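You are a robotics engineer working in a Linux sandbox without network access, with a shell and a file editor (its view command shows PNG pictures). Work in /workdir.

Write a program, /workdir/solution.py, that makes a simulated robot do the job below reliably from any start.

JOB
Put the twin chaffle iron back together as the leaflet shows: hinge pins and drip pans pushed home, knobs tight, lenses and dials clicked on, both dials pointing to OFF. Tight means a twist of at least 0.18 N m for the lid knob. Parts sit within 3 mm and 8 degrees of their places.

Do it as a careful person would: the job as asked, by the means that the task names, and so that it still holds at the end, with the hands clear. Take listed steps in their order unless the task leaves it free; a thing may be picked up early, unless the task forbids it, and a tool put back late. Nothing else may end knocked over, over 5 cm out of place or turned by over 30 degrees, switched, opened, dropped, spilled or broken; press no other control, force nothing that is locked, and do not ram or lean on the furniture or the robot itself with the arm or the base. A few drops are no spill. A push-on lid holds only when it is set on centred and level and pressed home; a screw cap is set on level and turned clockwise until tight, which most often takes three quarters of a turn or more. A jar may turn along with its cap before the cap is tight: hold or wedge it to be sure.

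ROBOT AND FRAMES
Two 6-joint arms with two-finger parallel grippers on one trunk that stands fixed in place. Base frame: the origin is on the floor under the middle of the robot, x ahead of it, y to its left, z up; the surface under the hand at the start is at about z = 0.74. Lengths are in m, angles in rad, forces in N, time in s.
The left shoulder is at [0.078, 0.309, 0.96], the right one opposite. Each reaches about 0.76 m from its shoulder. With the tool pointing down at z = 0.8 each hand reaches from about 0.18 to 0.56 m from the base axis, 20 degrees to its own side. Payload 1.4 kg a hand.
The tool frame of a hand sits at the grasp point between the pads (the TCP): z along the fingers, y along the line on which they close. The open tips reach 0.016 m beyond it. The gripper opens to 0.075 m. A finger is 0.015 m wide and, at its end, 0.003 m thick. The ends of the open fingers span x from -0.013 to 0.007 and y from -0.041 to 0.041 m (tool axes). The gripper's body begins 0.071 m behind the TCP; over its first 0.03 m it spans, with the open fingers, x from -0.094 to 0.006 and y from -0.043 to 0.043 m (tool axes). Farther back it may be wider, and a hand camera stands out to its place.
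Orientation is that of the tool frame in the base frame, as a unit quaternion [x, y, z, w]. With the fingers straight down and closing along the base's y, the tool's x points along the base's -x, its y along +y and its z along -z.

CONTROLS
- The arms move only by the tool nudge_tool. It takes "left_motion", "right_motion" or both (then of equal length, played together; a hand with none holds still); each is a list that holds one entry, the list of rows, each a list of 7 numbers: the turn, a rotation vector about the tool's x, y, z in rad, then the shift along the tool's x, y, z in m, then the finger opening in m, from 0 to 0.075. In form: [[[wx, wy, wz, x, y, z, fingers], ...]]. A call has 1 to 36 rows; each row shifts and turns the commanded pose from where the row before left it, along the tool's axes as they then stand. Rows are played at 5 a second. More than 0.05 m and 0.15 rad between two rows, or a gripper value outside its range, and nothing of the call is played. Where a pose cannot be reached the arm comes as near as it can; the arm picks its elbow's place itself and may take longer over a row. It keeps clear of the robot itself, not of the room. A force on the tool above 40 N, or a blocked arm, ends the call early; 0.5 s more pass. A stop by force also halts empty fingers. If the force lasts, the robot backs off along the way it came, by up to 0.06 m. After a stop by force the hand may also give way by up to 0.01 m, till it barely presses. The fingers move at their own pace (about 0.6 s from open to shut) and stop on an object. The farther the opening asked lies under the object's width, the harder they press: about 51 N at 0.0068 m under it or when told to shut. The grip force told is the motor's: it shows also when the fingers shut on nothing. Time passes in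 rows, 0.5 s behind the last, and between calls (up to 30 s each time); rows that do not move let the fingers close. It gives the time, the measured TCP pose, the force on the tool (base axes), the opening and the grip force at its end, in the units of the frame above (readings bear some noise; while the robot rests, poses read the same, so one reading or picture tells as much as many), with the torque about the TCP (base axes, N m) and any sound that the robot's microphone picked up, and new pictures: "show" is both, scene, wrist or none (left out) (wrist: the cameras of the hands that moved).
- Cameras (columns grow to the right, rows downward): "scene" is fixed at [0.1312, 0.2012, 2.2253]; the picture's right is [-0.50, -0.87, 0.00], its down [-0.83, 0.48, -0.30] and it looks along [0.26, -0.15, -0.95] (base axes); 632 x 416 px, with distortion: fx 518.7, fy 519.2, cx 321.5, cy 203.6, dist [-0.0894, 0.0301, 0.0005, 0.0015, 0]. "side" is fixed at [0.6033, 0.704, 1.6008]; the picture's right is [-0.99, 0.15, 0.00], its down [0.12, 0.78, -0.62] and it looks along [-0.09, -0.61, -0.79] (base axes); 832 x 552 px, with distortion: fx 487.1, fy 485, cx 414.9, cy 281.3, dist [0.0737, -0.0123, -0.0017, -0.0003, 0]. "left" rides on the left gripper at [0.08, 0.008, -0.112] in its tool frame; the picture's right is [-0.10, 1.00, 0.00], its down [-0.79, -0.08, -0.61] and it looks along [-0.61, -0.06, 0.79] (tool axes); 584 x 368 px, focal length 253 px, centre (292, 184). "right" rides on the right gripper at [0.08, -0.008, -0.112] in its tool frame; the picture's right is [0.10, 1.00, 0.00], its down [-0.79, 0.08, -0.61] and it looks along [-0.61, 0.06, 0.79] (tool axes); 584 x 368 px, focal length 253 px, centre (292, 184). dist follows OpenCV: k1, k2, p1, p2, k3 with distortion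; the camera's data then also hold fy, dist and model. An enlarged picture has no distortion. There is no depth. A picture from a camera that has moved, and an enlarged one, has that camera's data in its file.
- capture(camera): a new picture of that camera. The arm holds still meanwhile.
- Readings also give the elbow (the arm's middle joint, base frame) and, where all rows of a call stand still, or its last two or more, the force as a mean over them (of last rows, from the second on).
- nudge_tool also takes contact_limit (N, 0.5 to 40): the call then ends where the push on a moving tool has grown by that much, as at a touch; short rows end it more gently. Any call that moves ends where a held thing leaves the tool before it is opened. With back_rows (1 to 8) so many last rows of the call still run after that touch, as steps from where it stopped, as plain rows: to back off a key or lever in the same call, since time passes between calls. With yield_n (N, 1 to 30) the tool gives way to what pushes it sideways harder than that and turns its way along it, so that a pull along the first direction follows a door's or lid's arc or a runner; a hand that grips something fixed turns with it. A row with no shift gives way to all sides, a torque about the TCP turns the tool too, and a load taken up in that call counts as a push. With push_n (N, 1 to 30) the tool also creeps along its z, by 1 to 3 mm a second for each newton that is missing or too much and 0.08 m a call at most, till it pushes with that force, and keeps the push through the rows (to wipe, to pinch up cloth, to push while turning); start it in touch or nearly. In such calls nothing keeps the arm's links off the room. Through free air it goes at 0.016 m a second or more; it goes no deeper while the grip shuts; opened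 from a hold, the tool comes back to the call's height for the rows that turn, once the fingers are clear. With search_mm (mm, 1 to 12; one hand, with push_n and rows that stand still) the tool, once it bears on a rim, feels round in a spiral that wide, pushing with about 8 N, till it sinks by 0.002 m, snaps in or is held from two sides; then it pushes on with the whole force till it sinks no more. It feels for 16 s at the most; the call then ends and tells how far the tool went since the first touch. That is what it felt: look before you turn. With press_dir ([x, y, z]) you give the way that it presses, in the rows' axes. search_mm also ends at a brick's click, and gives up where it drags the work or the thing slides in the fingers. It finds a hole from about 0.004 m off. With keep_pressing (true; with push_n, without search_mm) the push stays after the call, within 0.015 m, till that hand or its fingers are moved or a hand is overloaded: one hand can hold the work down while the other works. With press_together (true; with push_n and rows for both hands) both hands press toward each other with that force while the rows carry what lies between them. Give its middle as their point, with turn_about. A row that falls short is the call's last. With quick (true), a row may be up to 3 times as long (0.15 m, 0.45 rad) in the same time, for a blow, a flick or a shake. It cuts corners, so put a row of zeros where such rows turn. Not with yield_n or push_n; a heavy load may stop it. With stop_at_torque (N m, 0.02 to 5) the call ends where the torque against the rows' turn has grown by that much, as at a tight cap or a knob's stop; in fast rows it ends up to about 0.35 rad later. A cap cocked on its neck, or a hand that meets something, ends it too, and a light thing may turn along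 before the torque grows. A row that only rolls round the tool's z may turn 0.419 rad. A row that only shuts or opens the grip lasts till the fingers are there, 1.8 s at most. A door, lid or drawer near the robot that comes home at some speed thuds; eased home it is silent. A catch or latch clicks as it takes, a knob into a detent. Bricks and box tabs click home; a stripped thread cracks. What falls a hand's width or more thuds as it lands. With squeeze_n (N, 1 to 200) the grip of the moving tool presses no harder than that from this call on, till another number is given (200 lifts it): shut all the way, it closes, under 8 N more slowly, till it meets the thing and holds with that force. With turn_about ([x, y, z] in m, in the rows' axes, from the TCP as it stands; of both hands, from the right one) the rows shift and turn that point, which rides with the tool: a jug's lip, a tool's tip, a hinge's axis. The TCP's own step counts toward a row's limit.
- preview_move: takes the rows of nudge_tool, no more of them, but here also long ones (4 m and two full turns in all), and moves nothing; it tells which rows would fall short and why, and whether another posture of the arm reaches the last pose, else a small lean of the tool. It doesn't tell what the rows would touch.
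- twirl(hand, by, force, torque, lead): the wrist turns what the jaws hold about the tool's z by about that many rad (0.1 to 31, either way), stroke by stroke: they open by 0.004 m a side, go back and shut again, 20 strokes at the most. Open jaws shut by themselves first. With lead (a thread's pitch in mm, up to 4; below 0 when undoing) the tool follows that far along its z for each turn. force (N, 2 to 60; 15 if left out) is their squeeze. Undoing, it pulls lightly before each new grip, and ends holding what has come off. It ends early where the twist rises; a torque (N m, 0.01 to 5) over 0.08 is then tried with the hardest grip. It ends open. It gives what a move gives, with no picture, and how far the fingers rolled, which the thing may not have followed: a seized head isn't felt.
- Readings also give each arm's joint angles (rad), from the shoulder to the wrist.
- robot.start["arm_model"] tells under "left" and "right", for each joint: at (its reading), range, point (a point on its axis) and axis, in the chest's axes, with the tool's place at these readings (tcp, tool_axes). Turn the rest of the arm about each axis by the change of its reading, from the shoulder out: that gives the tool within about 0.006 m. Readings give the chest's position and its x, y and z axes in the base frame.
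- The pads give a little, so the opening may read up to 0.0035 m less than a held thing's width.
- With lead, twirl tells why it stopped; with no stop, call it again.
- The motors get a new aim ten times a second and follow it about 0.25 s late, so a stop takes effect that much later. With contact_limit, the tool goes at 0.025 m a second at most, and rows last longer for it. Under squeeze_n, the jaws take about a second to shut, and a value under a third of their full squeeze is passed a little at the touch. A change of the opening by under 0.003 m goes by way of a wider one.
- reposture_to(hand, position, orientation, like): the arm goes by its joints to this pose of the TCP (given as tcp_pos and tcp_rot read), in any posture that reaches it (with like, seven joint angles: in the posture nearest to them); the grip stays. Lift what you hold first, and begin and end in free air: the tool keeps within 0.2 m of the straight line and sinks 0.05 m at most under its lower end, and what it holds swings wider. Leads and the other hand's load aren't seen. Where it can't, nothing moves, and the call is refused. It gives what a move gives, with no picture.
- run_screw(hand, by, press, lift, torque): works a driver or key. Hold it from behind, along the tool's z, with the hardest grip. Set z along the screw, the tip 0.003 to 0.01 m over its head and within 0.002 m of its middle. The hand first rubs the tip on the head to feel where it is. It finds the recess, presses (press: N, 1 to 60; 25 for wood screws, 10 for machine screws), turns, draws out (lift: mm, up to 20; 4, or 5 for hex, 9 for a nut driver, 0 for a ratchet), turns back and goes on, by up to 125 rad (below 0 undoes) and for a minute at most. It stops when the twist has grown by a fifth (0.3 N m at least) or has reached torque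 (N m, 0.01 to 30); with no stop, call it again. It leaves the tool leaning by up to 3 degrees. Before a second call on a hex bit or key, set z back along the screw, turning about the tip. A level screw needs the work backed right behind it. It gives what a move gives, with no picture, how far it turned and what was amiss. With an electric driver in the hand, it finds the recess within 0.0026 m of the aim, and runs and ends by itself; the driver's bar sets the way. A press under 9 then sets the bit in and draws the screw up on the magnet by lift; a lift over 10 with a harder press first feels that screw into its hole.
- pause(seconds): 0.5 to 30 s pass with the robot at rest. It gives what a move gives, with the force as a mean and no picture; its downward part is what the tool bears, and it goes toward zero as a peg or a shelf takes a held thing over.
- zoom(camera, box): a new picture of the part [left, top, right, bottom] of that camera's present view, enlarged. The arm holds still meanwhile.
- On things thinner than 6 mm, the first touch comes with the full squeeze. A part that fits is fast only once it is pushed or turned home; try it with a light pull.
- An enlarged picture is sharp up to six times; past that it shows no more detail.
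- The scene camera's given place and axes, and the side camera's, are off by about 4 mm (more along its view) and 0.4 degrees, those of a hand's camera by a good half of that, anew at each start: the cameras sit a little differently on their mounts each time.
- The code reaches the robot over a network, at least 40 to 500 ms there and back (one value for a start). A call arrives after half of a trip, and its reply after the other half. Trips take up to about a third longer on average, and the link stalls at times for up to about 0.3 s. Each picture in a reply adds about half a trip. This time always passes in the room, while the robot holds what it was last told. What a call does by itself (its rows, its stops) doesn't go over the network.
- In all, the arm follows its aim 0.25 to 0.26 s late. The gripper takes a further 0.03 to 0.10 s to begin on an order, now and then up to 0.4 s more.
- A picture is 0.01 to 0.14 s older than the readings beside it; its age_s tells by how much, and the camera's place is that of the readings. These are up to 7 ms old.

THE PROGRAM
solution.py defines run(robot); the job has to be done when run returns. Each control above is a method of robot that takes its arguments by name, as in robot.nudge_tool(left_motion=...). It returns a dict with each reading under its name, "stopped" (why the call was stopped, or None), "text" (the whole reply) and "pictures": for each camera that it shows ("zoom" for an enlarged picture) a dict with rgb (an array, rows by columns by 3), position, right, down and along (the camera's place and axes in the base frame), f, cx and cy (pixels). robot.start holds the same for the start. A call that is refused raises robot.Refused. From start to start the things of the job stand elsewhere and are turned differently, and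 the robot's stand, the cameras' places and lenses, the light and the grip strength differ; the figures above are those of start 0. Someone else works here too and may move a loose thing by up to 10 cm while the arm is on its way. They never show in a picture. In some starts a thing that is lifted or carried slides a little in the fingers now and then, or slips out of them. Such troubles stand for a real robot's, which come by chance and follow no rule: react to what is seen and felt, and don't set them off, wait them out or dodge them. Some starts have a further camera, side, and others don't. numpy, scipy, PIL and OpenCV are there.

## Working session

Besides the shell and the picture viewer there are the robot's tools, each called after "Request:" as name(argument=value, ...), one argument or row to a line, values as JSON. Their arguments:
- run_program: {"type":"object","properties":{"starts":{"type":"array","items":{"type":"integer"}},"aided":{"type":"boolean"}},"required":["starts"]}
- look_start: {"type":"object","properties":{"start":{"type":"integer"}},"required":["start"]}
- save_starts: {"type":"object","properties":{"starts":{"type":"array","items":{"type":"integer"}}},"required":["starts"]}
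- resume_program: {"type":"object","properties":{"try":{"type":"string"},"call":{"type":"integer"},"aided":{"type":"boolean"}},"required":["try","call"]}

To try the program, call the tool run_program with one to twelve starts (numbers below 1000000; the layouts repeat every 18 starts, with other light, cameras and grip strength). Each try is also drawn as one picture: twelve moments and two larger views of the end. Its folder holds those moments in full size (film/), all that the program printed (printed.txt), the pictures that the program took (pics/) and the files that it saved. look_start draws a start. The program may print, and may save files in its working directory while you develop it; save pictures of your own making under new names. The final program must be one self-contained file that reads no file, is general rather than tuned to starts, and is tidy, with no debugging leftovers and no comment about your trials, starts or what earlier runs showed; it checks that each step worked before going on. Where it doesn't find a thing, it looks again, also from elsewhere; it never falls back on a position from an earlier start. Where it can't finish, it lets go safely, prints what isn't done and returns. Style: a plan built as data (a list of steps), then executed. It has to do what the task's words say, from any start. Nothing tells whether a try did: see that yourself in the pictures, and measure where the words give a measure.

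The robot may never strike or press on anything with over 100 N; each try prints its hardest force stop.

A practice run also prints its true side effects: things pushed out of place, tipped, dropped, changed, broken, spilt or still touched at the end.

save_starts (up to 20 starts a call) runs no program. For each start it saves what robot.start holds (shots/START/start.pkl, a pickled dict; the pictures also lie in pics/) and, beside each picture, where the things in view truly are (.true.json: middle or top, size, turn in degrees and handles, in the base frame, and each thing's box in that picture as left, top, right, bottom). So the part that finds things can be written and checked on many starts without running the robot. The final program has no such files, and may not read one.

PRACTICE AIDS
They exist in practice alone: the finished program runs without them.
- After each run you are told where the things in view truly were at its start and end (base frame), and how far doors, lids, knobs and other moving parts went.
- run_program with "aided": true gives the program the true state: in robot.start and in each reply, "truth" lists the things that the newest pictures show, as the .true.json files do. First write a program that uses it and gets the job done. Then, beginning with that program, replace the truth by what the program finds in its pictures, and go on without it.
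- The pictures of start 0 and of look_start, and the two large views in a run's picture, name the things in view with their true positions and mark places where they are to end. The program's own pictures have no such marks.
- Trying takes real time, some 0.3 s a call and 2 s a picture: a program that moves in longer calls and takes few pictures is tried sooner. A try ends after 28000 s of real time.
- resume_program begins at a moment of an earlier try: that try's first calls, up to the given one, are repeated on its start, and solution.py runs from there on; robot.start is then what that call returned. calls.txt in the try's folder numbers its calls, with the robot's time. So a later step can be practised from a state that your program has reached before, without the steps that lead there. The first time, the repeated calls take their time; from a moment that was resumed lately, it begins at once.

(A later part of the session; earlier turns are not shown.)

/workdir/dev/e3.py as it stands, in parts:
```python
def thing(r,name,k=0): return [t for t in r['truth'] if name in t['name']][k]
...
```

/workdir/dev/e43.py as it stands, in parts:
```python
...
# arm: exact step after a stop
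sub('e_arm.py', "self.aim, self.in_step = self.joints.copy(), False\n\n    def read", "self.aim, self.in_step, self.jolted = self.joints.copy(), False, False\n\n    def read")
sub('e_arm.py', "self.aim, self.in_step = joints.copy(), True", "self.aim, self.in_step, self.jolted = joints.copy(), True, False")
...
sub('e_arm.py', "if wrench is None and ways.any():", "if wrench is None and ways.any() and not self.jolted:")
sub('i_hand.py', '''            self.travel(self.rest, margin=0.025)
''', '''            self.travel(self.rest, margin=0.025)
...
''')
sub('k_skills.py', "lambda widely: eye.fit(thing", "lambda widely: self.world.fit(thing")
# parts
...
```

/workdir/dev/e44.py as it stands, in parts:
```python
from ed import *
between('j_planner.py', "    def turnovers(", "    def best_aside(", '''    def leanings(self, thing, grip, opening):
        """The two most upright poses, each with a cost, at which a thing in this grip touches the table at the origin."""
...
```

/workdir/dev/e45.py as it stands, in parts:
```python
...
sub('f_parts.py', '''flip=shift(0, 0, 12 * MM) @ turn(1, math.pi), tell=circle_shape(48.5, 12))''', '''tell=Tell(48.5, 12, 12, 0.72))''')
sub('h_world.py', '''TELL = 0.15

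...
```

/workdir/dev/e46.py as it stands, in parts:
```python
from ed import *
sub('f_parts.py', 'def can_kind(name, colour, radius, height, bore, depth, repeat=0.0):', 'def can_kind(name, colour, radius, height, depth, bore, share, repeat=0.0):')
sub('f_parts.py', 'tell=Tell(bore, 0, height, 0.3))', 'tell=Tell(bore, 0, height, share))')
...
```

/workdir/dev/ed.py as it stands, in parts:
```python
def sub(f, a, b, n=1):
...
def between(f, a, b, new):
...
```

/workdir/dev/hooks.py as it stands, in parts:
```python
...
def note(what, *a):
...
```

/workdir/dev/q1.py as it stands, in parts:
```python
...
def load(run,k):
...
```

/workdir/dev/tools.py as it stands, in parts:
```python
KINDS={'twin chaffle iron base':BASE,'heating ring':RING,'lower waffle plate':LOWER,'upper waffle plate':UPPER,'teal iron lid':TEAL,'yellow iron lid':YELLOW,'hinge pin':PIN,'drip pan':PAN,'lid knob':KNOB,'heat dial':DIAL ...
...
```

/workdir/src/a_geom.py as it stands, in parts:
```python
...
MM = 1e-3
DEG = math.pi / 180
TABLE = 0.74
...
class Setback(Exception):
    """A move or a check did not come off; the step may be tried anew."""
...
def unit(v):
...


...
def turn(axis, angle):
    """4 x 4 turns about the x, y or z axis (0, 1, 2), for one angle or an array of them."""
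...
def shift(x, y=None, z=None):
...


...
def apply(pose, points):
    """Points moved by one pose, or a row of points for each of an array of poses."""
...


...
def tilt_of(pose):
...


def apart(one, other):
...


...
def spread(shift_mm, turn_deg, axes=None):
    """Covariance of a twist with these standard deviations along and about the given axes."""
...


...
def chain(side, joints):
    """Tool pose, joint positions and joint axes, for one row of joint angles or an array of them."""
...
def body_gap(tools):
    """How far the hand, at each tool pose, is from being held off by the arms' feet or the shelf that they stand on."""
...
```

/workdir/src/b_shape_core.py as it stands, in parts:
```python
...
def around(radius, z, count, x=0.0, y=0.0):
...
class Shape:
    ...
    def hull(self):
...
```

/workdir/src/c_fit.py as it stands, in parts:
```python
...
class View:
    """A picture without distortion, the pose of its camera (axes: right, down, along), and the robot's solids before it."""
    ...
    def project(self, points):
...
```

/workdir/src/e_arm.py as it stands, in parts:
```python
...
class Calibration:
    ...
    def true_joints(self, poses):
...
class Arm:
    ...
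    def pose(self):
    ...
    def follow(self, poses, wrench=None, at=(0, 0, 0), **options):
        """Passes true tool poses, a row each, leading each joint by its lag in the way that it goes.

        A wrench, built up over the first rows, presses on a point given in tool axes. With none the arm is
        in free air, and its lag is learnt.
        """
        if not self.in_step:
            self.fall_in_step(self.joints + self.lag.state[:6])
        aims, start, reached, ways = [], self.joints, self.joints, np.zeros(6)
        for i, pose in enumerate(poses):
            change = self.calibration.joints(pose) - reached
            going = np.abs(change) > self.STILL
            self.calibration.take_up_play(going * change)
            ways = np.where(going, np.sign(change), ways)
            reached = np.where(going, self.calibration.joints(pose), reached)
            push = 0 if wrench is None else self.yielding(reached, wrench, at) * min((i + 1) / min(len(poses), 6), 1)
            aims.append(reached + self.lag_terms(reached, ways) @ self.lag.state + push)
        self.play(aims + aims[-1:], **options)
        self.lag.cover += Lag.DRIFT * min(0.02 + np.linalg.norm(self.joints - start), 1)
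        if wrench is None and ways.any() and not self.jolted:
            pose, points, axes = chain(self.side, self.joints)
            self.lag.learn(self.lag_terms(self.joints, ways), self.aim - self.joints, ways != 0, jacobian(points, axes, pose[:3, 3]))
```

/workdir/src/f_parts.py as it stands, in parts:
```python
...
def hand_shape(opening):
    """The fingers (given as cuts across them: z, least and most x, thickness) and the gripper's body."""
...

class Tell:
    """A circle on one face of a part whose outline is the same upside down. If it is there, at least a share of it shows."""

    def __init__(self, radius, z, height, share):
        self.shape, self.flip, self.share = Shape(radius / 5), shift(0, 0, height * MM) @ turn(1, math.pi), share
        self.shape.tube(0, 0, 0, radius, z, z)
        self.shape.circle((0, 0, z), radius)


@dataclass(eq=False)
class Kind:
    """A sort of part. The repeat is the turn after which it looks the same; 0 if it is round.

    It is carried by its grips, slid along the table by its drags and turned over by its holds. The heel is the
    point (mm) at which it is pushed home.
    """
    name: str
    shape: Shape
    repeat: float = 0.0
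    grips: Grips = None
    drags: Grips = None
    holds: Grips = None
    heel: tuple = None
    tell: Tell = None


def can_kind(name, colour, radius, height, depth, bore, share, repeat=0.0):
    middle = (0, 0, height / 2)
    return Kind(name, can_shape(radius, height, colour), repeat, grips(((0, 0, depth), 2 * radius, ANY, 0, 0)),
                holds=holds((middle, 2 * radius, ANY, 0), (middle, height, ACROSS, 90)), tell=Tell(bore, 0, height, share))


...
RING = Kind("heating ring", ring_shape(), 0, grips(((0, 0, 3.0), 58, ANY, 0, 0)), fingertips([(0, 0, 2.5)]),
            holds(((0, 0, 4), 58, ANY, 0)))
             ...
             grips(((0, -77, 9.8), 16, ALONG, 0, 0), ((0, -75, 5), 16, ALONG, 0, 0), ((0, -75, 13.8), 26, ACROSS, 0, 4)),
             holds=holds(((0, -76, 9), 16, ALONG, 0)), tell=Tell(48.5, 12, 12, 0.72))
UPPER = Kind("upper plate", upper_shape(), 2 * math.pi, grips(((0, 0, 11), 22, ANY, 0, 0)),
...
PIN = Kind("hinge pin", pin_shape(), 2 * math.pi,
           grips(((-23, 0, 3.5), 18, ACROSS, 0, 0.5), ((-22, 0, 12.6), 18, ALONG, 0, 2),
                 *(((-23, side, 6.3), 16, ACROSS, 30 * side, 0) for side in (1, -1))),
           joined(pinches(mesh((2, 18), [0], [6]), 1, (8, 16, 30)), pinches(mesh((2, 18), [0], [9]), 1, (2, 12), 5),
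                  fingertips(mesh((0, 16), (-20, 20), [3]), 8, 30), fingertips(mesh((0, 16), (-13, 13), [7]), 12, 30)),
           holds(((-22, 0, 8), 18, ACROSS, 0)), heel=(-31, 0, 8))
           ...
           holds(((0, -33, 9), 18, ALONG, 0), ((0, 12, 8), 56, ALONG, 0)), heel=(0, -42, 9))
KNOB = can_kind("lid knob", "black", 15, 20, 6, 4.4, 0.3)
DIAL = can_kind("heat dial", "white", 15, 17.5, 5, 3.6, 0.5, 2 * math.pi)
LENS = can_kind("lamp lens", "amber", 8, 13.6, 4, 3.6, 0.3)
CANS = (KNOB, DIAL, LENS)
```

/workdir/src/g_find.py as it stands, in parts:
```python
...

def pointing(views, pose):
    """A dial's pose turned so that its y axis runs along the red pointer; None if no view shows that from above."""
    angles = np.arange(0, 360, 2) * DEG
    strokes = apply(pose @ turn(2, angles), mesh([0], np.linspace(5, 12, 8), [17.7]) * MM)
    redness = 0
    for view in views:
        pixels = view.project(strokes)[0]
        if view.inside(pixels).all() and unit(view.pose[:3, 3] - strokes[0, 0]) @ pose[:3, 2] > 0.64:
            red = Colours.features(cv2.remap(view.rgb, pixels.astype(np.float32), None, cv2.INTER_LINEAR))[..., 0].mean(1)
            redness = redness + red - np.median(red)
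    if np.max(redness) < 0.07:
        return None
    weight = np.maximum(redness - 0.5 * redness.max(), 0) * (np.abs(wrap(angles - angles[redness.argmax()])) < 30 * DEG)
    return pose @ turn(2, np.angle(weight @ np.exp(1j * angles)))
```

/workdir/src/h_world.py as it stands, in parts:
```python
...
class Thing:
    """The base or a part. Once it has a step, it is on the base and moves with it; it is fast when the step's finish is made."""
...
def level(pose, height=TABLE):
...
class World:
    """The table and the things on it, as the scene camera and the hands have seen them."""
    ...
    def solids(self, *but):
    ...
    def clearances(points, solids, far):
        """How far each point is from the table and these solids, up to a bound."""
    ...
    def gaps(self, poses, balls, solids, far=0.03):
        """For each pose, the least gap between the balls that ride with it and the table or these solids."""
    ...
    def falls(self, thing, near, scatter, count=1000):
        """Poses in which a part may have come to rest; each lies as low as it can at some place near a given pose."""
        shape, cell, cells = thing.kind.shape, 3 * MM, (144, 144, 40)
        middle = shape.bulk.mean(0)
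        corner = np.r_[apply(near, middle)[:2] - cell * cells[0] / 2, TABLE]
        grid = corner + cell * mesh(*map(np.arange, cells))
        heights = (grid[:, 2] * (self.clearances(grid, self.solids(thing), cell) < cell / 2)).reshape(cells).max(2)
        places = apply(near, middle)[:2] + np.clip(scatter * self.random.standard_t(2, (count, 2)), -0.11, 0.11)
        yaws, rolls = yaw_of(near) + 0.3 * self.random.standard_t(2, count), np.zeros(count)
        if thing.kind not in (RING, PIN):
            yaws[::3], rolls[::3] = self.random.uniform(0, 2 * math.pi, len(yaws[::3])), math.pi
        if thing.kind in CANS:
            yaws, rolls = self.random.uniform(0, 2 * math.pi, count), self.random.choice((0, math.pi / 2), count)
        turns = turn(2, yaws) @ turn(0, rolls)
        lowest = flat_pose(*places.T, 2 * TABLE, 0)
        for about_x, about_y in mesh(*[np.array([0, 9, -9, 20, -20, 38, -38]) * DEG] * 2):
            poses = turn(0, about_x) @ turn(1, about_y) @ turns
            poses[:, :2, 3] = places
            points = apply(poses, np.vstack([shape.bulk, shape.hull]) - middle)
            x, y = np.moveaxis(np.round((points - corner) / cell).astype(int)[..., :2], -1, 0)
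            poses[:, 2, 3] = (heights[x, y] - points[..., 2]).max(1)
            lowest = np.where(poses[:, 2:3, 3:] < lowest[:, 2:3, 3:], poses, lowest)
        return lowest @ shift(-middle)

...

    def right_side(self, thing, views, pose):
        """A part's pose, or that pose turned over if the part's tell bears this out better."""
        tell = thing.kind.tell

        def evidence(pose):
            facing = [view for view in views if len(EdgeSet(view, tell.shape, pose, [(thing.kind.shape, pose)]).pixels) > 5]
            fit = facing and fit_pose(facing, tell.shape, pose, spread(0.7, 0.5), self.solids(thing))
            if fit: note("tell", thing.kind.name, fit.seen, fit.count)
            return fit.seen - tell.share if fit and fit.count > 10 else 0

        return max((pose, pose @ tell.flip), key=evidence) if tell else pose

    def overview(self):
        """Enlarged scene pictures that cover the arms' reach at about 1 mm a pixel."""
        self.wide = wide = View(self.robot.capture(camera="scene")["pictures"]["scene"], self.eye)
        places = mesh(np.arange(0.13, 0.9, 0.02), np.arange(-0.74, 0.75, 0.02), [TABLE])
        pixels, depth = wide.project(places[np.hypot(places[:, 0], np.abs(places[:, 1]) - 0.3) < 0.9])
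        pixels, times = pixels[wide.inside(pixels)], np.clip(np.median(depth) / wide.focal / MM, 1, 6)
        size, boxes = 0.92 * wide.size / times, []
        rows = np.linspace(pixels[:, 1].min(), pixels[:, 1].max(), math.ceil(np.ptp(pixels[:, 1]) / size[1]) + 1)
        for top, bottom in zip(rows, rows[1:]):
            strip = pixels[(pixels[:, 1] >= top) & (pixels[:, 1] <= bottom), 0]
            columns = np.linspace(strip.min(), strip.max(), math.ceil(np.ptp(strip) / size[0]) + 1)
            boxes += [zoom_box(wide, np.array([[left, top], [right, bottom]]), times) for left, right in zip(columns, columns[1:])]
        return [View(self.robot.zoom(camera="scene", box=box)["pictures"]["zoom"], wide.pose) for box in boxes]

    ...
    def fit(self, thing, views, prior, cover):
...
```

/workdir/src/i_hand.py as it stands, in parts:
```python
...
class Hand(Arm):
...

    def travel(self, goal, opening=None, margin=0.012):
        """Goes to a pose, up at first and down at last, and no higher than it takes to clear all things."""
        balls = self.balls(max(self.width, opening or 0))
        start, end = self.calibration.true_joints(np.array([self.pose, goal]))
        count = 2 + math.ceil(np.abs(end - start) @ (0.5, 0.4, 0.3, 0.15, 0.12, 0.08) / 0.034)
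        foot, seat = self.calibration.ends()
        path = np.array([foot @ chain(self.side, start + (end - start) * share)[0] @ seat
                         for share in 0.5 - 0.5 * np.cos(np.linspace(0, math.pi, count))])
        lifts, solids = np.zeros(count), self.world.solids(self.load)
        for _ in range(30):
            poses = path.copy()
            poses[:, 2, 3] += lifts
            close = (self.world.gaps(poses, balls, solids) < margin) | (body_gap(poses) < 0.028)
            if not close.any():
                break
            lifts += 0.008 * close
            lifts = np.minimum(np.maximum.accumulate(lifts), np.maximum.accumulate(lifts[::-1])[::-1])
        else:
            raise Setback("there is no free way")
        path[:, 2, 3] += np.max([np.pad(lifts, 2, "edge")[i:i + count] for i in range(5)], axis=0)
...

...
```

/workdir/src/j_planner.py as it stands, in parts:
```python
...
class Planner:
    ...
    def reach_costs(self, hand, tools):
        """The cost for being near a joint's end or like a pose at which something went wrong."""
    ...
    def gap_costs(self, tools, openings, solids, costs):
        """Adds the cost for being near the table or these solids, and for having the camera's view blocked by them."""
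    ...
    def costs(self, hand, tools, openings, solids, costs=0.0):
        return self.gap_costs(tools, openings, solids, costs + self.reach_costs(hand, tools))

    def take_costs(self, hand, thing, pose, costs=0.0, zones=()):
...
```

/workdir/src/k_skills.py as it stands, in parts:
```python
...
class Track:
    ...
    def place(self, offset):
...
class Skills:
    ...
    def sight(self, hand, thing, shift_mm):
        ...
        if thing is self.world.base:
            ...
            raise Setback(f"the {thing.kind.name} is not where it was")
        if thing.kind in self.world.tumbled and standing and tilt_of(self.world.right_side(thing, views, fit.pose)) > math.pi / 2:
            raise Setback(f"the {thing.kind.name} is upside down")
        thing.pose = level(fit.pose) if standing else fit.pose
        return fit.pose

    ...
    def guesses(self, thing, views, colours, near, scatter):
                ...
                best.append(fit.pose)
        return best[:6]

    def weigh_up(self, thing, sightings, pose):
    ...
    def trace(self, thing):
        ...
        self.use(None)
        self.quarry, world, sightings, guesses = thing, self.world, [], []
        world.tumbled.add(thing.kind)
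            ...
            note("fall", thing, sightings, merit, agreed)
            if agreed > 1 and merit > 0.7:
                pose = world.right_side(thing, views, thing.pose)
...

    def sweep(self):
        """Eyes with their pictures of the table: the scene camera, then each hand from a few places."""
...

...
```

View /tmp/a.png

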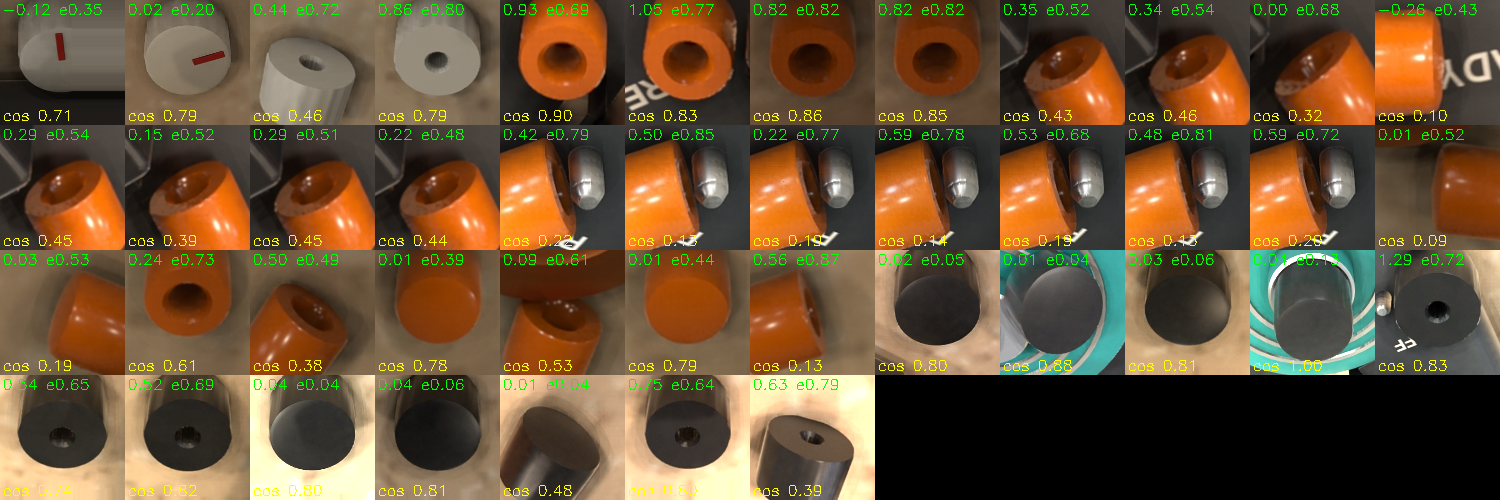

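```bash
cd /workdir && cat > dev/e47.py <<'EOF'
from ed import *
between('f_parts.py', 'class Tell:', '@dataclass(eq=False)\nclass Kind:', '')
sub('f_parts.py', '''point (mm) at which it is pushed home.
''', '''point (mm) at which it is pushed home, and the bore the radius (mm) of a hole in its underside.
''')
sub('f_parts.py', '''    tell: Tell = None
''', '''    bore: float = 0.0

    @property
    def flip(self):
        """The turn that puts it upside down in the same place."""
        return shift(0, 0, self.shape.hull[:, 2].max()) @ turn(1, math.pi)
''')
sub('f_parts.py', 'depth, bore, share, repeat=0.0):', 'depth, bore, repeat=0.0):')
sub('f_parts.py', 'tell=Tell(bore, 0, height, share))', 'bore=bore)')
sub('f_parts.py', '6, 4.4, 0.3)', '6, 4.4)')
sub('f_parts.py', '5, 3.6, 0.5, 2 * math.pi)', '5, 3.6, 2 * math.pi)')
sub('f_parts.py', '4, 3.6, 0.3)', '4, 3.6)')
sub('f_parts.py', ''', tell=Tell(48.5, 12, 12, 0.72))''', ')')
sub('f_parts.py', '''CANS = (KNOB, DIAL, LENS)''', '''CANS, TWO_SIDED = (KNOB, DIAL, LENS), (RING, PIN)''')
sub('h_world.py', 'if thing.kind not in (RING, PIN):', 'if thing.kind not in TWO_SIDED:')
between('h_world.py', '    def right_side(', '    def overview(self):', '''    def right_side(self, thing, views, pose):
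        """A part's pose, or that pose turned over if the views bear this out better; None if they cannot tell."""
        kind, poses = thing.kind, (pose, pose @ thing.kind.flip)
        if kind in TWO_SIDED:
            return pose
        if not kind.bore:
            fits = [self.fit(thing, views, pose, spread(3, 4)) for pose in poses]
            note("tell", kind.name, *[fit.seen for fit in fits])
            return max(fits, key=lambda fit: fit.seen).pose
        for one, other in (poses, poses[::-1]):
            if unit(one[:3, 3] - views[-1].pose[:3, 3]) @ one[:3, 2] > 0.3:
                note("tell", kind.name, darkness(views[-1], one, kind.bore))
                return one if darkness(views[-1], one, kind.bore) > 0.15 else other
        return None

''')
sub('g_find.py', '''def pointing(''', '''def darkness(view, pose, radius):
    """How much darker than the face around it a hole of this radius (mm) shows, at about a pose's origin."""
    def shade(middles, radii):
        points = middles[:, None] + np.vstack([around(radius, 0, 16) for radius in radii])
        pixels = view.project(apply(pose, points * MM))[0].astype(np.float32)
        return np.log(np.median(cv2.remap(view.rgb, pixels, None, cv2.INTER_LINEAR)[..., 0], axis=1) + 4)

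    return shade(np.zeros((1, 3)), (radius + 1.5, radius + 2.5))[0] - shade(around(1.2, 0, 8), (0.3 * radius, 0.6 * radius)).min()


def pointing(''')
sub('k_skills.py', '''        if thing.kind in self.world.tumbled and standing and tilt_of(self.world.right_side(thing, views, fit.pose)) > math.pi / 2:
            raise Setback(f"the {thing.kind.name} is upside down")
''', '''        if thing.kind in self.world.tumbled:
            told = self.world.right_side(thing, views, fit.pose)
            if told is not None and told[:3, 2] @ fit.pose[:3, 2] < 0:
                raise Setback(f"the {thing.kind.name} lies the other way up")
''')
sub('k_skills.py', '''        return best[:6]
''', '''        return [*best[:6], *(pose @ thing.kind.flip for pose in best[:1])]
''')
sub('k_skills.py', '''        self.quarry, world, sightings, guesses = thing, self.world, [], []''', '''        self.quarry, world, sightings, guesses, found = thing, self.world, [], [], False''')
between('k_skills.py', '''            if agreed > 1 and merit > 0.7:''', '''    def sweep(self):''', '''            found = agreed > 1 and merit > 0.7
            told = world.right_side(thing, views, thing.pose) if found else None
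            if told is not None:
                thing.pose = level(told) if tilt_of(told) < 25 * DEG and told[2, 3] < TABLE + 4 * MM else told
                break
        if found: note("TRACED", thing)
        if not found:
            world.things.remove(thing)
        return found

''')
sub('k_skills.py', 'level(told) if tilt_of(told) < 25 * DEG and told[2, 3] < TABLE + 4 * MM else told', 'level(told) if tilt_of(told) < 6 * DEG and told[2, 3] < TABLE + 4 * MM else told')
# wrist housing and arrival
sub('i_hand.py', '''    def travel(self, goal''', '''    def wrist_gaps(self, tools, solids):
        """For each tool pose, how far the motor that stands out from the wrist is from the table and these solids."""
        _, points, axes = chain(self.side, self.calibration.true_joints(tools))
        return self.world.clearances(points[:, 4] + 0.065 * self.side * axes[:, 4], solids, 0.08) - 0.045

    def travel(self, goal''')
sub('i_hand.py', '''close = (self.world.gaps(poses, balls, solids) < margin) | (body_gap(poses) < 0.028)''',
 '''close = np.minimum(self.world.gaps(poses, balls, solids), self.wrist_gaps(poses, solids)) < margin
            close |= body_gap(poses) < 0.028''')
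sub('j_planner.py', '''        return self.gap_costs(tools, openings, solids, costs + self.reach_costs(hand, tools))
''', '''        costs = self.gap_costs(tools, openings, solids, costs + self.reach_costs(hand, tools))
        pick = np.flatnonzero(np.isfinite(costs))
        costs[pick[hand.wrist_gaps(tools[pick], solids) < 0.01]] = np.inf
        return costs
''')
sub('e_arm.py', '''        if wrench is None and ways.any() and not self.jolted:''', '''        if wrench is None and apart(self.pose, poses[-1]) > 0.03:
            raise Setback(f"the {self.name} arm is held back")
        if wrench is None and ways.any() and not self.jolted:''')
EOF
cd dev && python3 e47.py && cat > q6.py <<'EOF'
from sh0 import *
import sh0
K={k.name:k for k in KINDS.values()}
res={}
for f in sorted(glob.glob('/workdir/runs/03[24]*/f/*.pkl')):
    d=pickle.load(open(f,'rb')); k=K[d['kind']]
    if d.get('hand',1) is None or d['views'][0][0].shape[1]!=584 or k in TWO_SIDED: continue
    W=World(None); W.things=[Thing(K[n],p) for n,p in d['things']]; t=Thing(k,d['fit'])
    vs=[View(dict(rgb=r,f=fo,cx=c[0]+.5,cy=c[1]+.5),p,[(hand_shape(d['hand'][0]),d['hand'][1])] if d.get('hand') else ()) for r,fo,c,p in d['views']]
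    g=W.fit(t,vs,t.pose,spread(1,1))
    if g.seen<0.42 or g.count<100: continue
    out=[]; sh0.note=lambda *a:out.append('/'.join('%.2f'%x for x in a[2:]))
    p=W.right_side(t,vs,g.pose)
    res.setdefault(k.name,[]).append('%s:%.0f>%s %s'%(f[23:25]+f[-8:-4],tilt_of(g.pose)/DEG,'?' if p is None else round(tilt_of(p)/DEG),' '.join(out)))
for k,v in res.items(): print(k,' | '.join(v))
EOF
python3 q6.py
```

```text
lower plate 11/038:0>0 0.69/0.42 | 11/048:0>0 0.79/0.70 | 12/023:0>180 0.54/0.96 | 12/024:3>177 0.49/0.51 | 12/025:36>36 0.80/0.35 | 12/057:2>178 0.44/0.70 | 12/074:35>145 0.44/0.68 | 12/109:2>178 0.43/0.68 | 12/144:2>178 0.47/0.73 | 12/173:2>178 0.47/0.69 | 12/214:2>178 0.46/0.74 | 12/244:2>178 0.49/0.76 | 13/055:22>22 0.78/0.68 | 13/078:24>24 0.80/0.77 | 14/040:0>0 0.62/0.39 | 14/062:0>0 0.81/0.75 | 15/126:22>22 0.81/0.54 | 15/172:4>4 0.70/0.68 | 16/044:0>0 0.76/0.67 | 16/057:0>0 0.76/0.68 | 4//032:0>0 0.59/0.43 | 30/006:178>178 0.59/0.33 | 30/012:0>0 0.68/0.60
teal lid 11/082:43>43 0.68/0.67 | 14/119:47>47 0.63/0.40 | 15/247:1>1 0.69/0.32 | 17/118:1>1 0.68/0.35 | 4//104:30>30 0.72/0.62 | 31/003:0>0 0.69/0.46
upper plate 12/282:1>1 0.62/0.22 | 12/365:1>1 0.60/0.22 | 12/394:1>1 0.61/0.21 | 12/412:1>1 0.62/0.24 | 13/134:0>0 0.65/0.22 | 14/084:3>3 0.59/0.28 | 17/055:30>30 0.57/0.24 | 17/083:24>24 0.60/0.22 | 17/092:21>21 0.60/0.21 | 4//067:9>9 0.67/0.20 | 33/006:0>0 0.63/0.26
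lid knob 13/225:106>?  | 13/227:34>?  | 13/255:1>1 0.04 | 13/280:1>1 0.06 | 13/318:1>1 0.09 | 13/352:1>1 0.05 | 13/376:1>1 0.09 | 14/193:27>27 0.03 | 15/388:52>?  | 15/439:90>?  | 16/160:1>1 0.04 | 16/236:37>37 0.05 | 16/237:35>35 0.07 | 16/242:2>178 1.52 | 16/264:2>178 0.62 | 16/284:2>178 0.73 | 16/312:2>178 0.69 | 16/332:2>178 0.69 | 16/364:2>178 0.65 | 4//021:0>0 0.05 | 4//174:1>1 0.13 | 4//180:0>0 0.09 | 4//186:1>1 0.12 | 28/006:85>85 0.05 | 28/012:2>178 0.64 | 28/018:85>85 0.83
heat dial 14/281:0>0 -0.09 | 15/691:0>0 0.03 | 29/006:89>89 0.68 | 29/012:0>180 1.15 | 29/018:1>179 0.92 | 29/024:89>? 
lamp lens 15/490:6>174 1.12 | 15/491:2>178 0.99 | 15/525:3>177 0.91 | 15/555:3>177 1.50 | 15/585:4>176 0.96 | 15/615:3>177 0.92 | 15/645:4>176 0.95 | 15/661:4>176 1.00 | 15/677:90>?  | 17/240:85>95 0.14 | 17/242:85>85 0.16 | 17/244:86>94 0.04 | 17/245:86>?  | 17/247:85>95 0.13 | 17/249:85>95 0.13 | 17/251:86>94 0.14 | 17/253:86>94 0.13 | 17/255:85>85 0.16 | 17/257:85>95 0.11 | 4//251:92>?  | 4//253:93>?  | 4//255:86>?  | 4//257:93>?  | 4//259:93>?  | 4//261:93>?  | 4//263:86>?  | 4//265:87>?  | 4//267:93>?  | 27/006:86>?  | 27/012:89>?  | 27/018:14>166 0.47 | 27/024:15>165 0.49 | 27/030:86>86 0.35 | 27/036:2>2 -0.01 | 27/042:89>91 0.12 | 27/048:1>1 0.00 | 27/054:86>? 
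yellow lid 16/121:44>44 0.67/0.65
```

```bash
cd /workdir; wc -l src/*.py; ls dev | head -100; cat dev/go.sh; cat dev/m.sh
```

```text
   222 src/a_geom.py
   143 src/b_shape_core.py
   205 src/c_fit.py
   107 src/d_map.py
   222 src/e_arm.py
   282 src/f_parts.py
    83 src/f_steps.py
    92 src/g_find.py
   248 src/h_world.py
   172 src/i_hand.py
   372 src/j_planner.py
   454 src/k_skills.py
   225 src/l_job.py
     7 src/z_run.py
  2834 total
b.sh
cfg.json
common.py
cp.py
cu.py
dims.pkl
dims1.py
dims2.py
e1.py
e10.py
e11.py
e12.py
e13.py
e14.py
e2.py
e3.py
e4.py
e40.py
e41.py
e42.py
e43.py
e44.py
e45.py
e46.py
e47.py
e5.py
e6.py
e7.py
e8.py
e9.py
ed.py
f1.py
f2.py
f3.py
fing.py
fing2.py
fit0.py
fl.py
fr.py
go.sh
hooks.py
k.py
k2.py
k3.py
k4.py
kin.py
l1.py
l2.py
lay.py
lay2.py
lib0.py
loc0.py
m.sh
meas.py
mon.sh
o.py
p1.py
p2.py
p3.py
p4.py
p5.py
q1.py
q2.py
q3.py
q4.py
q5.py
q6.py
q7.py
q8.py
q9.py
r1.py
r7.py
sh0.py
t.py
tools.py
v.py
v2.py
#!/bin/bash
# go.sh 'json' [devfile]
cd /workdir; echo "$1" > dev/cfg.json; dev/m.sh hooks.py ${2:-r1.py}; python3 -c "import ast;ast.parse(open('solution.py').read())"
#!/bin/bash
cd /workdir; cat src/[a-y]_*.py > solution.py; for f in "$@"; do cat dev/$f >> solution.py; done
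```

```bash
cd /workdir; cat src/h_world.py
```

```text
# ---------------------------------------------------------------- what lies where

@dataclass(eq=False)
class Thing:
    """The base or a part. Once it has a step, it is on the base and moves with it; it is fast when the step's finish is made."""
    kind: Kind
    pose: np.ndarray
    step: object = None
    fast: bool = False
    checked: bool = False
    faults: int = 0

    @property
    def solid(self):
        return self.kind.shape, self.pose

    @property
    def askew(self):
        """Whether it lies in any other way than upright on the table."""
        return not np.allclose(self.pose, level(self.pose))

    @property
    def surround(self):
        return apply(self.pose, 1.3 * self.kind.shape.hull)


def level(pose, height=TABLE):
    return flat_pose(pose[0, 3], pose[1, 3], height, yaw_of(pose))


def zoom_box(view, pixels, most):
    """The least box of the picture's own shape that holds the pixels, enlarging by so much at most."""
    half = view.size / 2 * np.clip((np.ptp(pixels, axis=0) / view.size).max(), 1 / most, 1)
    middle = np.clip((pixels.min(0) + pixels.max(0)) / 2, half, view.size - half)
    return [int(round(v)) for v in (*(middle - half), *(middle + half))]


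class World:
    """The table and the things on it, as the scene camera and the hands have seen them."""
    SOUGHT = (TEAL, YELLOW, LOWER, UPPER, RING, PAN, KNOB, DIAL, LENS, PIN)

    def __init__(self, robot):
        self.robot, self.things, self.fixed, self.tumbled = robot, [], [], set()
        self.base = self.eye = self.map = self.top = self.wide = self.table_colour = None
        self.random = np.random.default_rng(0)

    def solids(self, *but):
        return self.fixed + [thing.solid for thing in self.things if thing not in but]

    def loose(self, kind=None):
        return [thing for thing in self.things if thing.step is None and thing is not self.base and kind in (None, thing.kind)]

    def within(self, zone):
        """The loose things that are in this solid or next to it."""
        shape, pose = zone
        return [thing for thing in self.loose() if shape.distance(apply(inverse(pose) @ thing.pose, thing.kind.shape.hull)).min() < 0.014]

    def part(self, step):
        return next((thing for thing in self.things if thing.step is step), None)

    def riders(self, thing):
        """The pin and the knob that hold a lid."""
        return [other for other in self.things if other.step and thing.step and other.step.on is thing.step]

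    def drift(self, step):
        """The shift, in the base's frame, of a knob's seat with the lid that it goes on."""
        if step.kind is not KNOB:
            return np.eye(4)
        return shift(*(inverse(self.base.pose) @ self.part(step.on).pose - step.on.seat)[:2, 3], 0)

    def move(self, thing, pose):
        """Moves a thing together with all that it carries."""
        change, thing.pose = pose @ inverse(thing.pose), pose
        for other in self.things:
            if other.step and thing is self.base:
                other.pose = change @ other.pose
        for rider in self.riders(thing):
            if rider.kind is KNOB:
                rider.pose = pose @ inverse(thing.step.seat) @ rider.step.seat

    @staticmethod
    def clearances(points, solids, far):
        """How far each point is from the table and these solids, up to a bound."""
        gaps = np.minimum(points[:, 2] - TABLE, far)
        for shape, pose in solids:
            corners = apply(pose, shape.hull)
            near = np.flatnonzero(np.maximum(corners.min(0) - points, points - corners.max(0)).max(1) < gaps)
            gaps[near] = np.minimum(gaps[near], shape.distance(apply(inverse(pose), points[near])))
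        return gaps

    def gaps(self, poses, balls, solids, far=0.03):
        """For each pose, the least gap between the balls that ride with it and the table or these solids."""
        radii = np.tile(balls[:, 3], len(poses))
        gaps = self.clearances(apply(poses, balls[:, :3]).reshape(-1, 3), solids, far + radii) - radii
        return gaps.reshape(len(poses), len(balls)).min(1, initial=far)

    def falls(self, thing, near, scatter, count=1000):
        """Poses in which a part may have come to rest; each lies as low as it can at some place near a given pose."""
        shape, cell, cells = thing.kind.shape, 3 * MM, (144, 144, 40)
        middle = shape.bulk.mean(0)
        corner = np.r_[apply(near, middle)[:2] - cell * cells[0] / 2, TABLE]
        grid = corner + cell * mesh(*map(np.arange, cells))
        heights = (grid[:, 2] * (self.clearances(grid, self.solids(thing), cell) < cell / 2)).reshape(cells).max(2)
        places = apply(near, middle)[:2] + np.clip(scatter * self.random.standard_t(2, (count, 2)), -0.11, 0.11)
        yaws, rolls = yaw_of(near) + 0.3 * self.random.standard_t(2, count), np.zeros(count)
        if thing.kind not in TWO_SIDED:
            yaws[::3], rolls[::3] = self.random.uniform(0, 2 * math.pi, len(yaws[::3])), math.pi
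        if thing.kind in CANS:
            yaws, rolls = self.random.uniform(0, 2 * math.pi, count), self.random.choice((0, math.pi / 2), count)
        turns = turn(2, yaws) @ turn(0, rolls)
        lowest = flat_pose(*places.T, 2 * TABLE, 0)
        for about_x, about_y in mesh(*[np.array([0, 9, -9, 20, -20, 38, -38]) * DEG] * 2):
            poses = turn(0, about_x) @ turn(1, about_y) @ turns
            poses[:, :2, 3] = places
            points = apply(poses, np.vstack([shape.bulk, shape.hull]) - middle)
            x, y = np.moveaxis(np.round((points - corner) / cell).astype(int)[..., :2], -1, 0)
            poses[:, 2, 3] = (heights[x, y] - points[..., 2]).max(1)
            lowest = np.where(poses[:, 2:3, 3:] < lowest[:, 2:3, 3:], poses, lowest)
        return lowest @ shift(-middle)

    def rests(self, thing, pose):
        """Near 1 if a part at this pose touches the table or other things without being inside them, else less."""
        gaps = self.clearances(apply(pose, np.vstack([thing.kind.shape.bulk, thing.kind.shape.hull])), self.solids(thing), 0.02)
        return math.exp(-5 * np.mean(gaps < -2.5 * MM) - max(gaps.min() - 3 * MM, 0) / 0.02)

    def right_side(self, thing, views, pose):
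        """A part's pose, or that pose turned over if the views bear this out better; None if they cannot tell."""
        kind, poses = thing.kind, (pose, pose @ thing.kind.flip)
        if kind in TWO_SIDED:
            return pose
        if not kind.bore:
            fits = [self.fit(thing, views, pose, spread(3, 4)) for pose in poses]
            note("tell", kind.name, *[fit.seen for fit in fits])
            return max(fits, key=lambda fit: fit.seen).pose
        for one, other in (poses, poses[::-1]):
            if unit(one[:3, 3] - views[-1].pose[:3, 3]) @ one[:3, 2] > 0.3:
                note("tell", kind.name, darkness(views[-1], one, kind.bore))
                return one if darkness(views[-1], one, kind.bore) > 0.15 else other
        return None

    def overview(self):
        """Enlarged scene pictures that cover the arms' reach at about 1 mm a pixel."""
        self.wide = wide = View(self.robot.capture(camera="scene")["pictures"]["scene"], self.eye)
        places = mesh(np.arange(0.13, 0.9, 0.02), np.arange(-0.74, 0.75, 0.02), [TABLE])
        pixels, depth = wide.project(places[np.hypot(places[:, 0], np.abs(places[:, 1]) - 0.3) < 0.9])
        pixels, times = pixels[wide.inside(pixels)], np.clip(np.median(depth) / wide.focal / MM, 1, 6)
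        size, boxes = 0.92 * wide.size / times, []
        rows = np.linspace(pixels[:, 1].min(), pixels[:, 1].max(), math.ceil(np.ptp(pixels[:, 1]) / size[1]) + 1)
        for top, bottom in zip(rows, rows[1:]):
            strip = pixels[(pixels[:, 1] >= top) & (pixels[:, 1] <= bottom), 0]
            columns = np.linspace(strip.min(), strip.max(), math.ceil(np.ptp(strip) / size[0]) + 1)
            boxes += [zoom_box(wide, np.array([[left, top], [right, bottom]]), times) for left, right in zip(columns, columns[1:])]
        return [View(self.robot.zoom(camera="scene", box=box)["pictures"]["zoom"], wide.pose) for box in boxes]

    def colours_on_table(self, view):
        """The colours of a view from above, with all ruled out but the table top; notes its outline and the leaflet."""
        middle = view.project(mesh(np.linspace(0.3, 0.7, 60), np.linspace(-0.45, 0.45, 120), [TABLE]))[0].astype(int)
        self.table_colour = np.median(Colours.features(view.rgb[None, middle[:, 1], middle[:, 0]])[0], 0)
        colours = Colours(view, self.table_colour)
        self.top = colours.largest("table")
        if len(self.top) < 3:
            raise Setback("the table is not in view")
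        colours.rule_out(255 - self.table_mask(view))
        paper = colours.largest("white")
        if len(paper) and np.ptp(paper[:, 1]) > 0.2:
            left, right = (paper[np.argmax(paper @ (-1, 0.5 * side))] for side in (1, -1))
            self.fixed = [(leaflet_shape(np.linalg.norm(left - right) / MM),
                           flat_pose(*(left + right) / 2, TABLE, math.atan2(right[0] - left[0], left[1] - right[1])))]
        colours.rule_out(view.covered(self.fixed, 4))
        return colours

    def table_mask(self, view):
        places = view.on_plane(mesh(*(np.arange(2, n, 4) for n in view.size)), TABLE)
        faces = ConvexHull(self.top).equations
        inside = ((places[:, :2] @ faces[:, :2].T + faces[:, 2]).max(1) < 0).reshape((view.size + 1) // 4).T
        return cv2.resize(inside.astype(np.uint8) * 255, tuple(view.size), interpolation=cv2.INTER_NEAREST)

    def find(self, kind, colours, others):
        """The pose of the likeliest thing of this kind that stands on the table in a view, or None."""
        view = colours.view
        for _ in range(3):
            pose, score = colours.best_place(kind, TABLE)
            if score < 0.45:
                break
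            cover = spread((3, 3, 0.1), (0.05, 0.05, 0.3 / max(kind.shape.radius, 0.05)))
            fits = [fit_pose([view], kind.shape, pose @ turn(2, flip), cover, others) for flip in (0, math.pi)[:1 + (kind is BASE)]]
            fit = max(fits, key=lambda fit: fit.seen)
            pose = pointing([view], fit.pose) if kind is DIAL else fit.pose
            colours.rule_out(view.covered([(kind.shape, fit.pose)], 3))
            if pose is not None and fit.seen * score > 0.2:
                return level(pose)
        return None

    def chart(self):
        """The first look: takes the scene camera's height from the base's size, finds the parts and maps the table."""
        views = self.overview()
        view = TableMap(views).view
        rough = self.find(BASE, self.colours_on_table(view), [])
        if rough is None:
            raise Setback("the base is not in view")
        seen = fit_pose(views, BASE.shape, rough, spread((4, 4, 8), (0.01, 0.01, 0.5))).pose
        self.eye = shift(0, 0, TABLE - seen[2, 3]) @ views[0].pose
        for view in views:
            view.pose = self.eye
        self.map = TableMap(views)
        self.survey(self.map.view)
        view = self.map.view
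        self.map.learn((self.table_mask(view) & ~view.covered(self.solids(), 3)).T > 0)

    def survey(self, view=None):
        """Finds the base and the parts that stand on the table anew; one that does not show is taken to be where it was."""
        view = view or TableMap(self.overview()).view
        colours = self.colours_on_table(view)
        pose = self.find(BASE, colours, [])
        if pose is None:
            raise Setback("the base is not in view")
        self.base = self.base or Thing(BASE, pose)
        unseen = [thing for thing in self.loose() if not thing.askew]
        self.things = [self.base, *(thing for thing in self.things[1:] if thing not in unseen)]
        self.move(self.base, pose)
        colours.rule_out(view.covered(self.solids(), 3))
        for kind in self.SOUGHT:
            for _ in range(self.missing(kind)):
                pose = self.find(kind, colours, self.solids())
                if pose is not None:
                    alike = sorted((thing for thing in unseen if thing.kind is kind), key=lambda thing: apart(thing.pose, pose))
                    self.things.append(Thing(kind, pose))
                    unseen = [thing for thing in unseen if thing not in alike[:1]]
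        self.things += unseen

    def missing(self, kind):
        return sum(step.kind is kind for step in PLAN) - sum(thing.kind is kind for thing in self.things)

    def close_views(self, points):
        """Enlarged scene pictures of the base and of these points."""
        boxes = [zoom_box(self.wide, self.wide.project(shown)[0], 6) for shown in (self.base.surround, points)]
        return [View(self.robot.zoom(camera="scene", box=box)["pictures"]["zoom"], self.eye) for box in boxes]

    def see(self, thing, views, shift_mm, turn_deg):
        return self.fit(thing, views, thing.pose, spread(shift_mm, turn_deg))

    def fit(self, thing, views, prior, cover):
        fit = fit_pose(views, thing.kind.shape, prior, cover, self.solids(thing))
        turned = pointing(views, fit.pose) if thing.kind is DIAL else None
        fit.pose = fit.pose if turned is None else turned
        return fit
```

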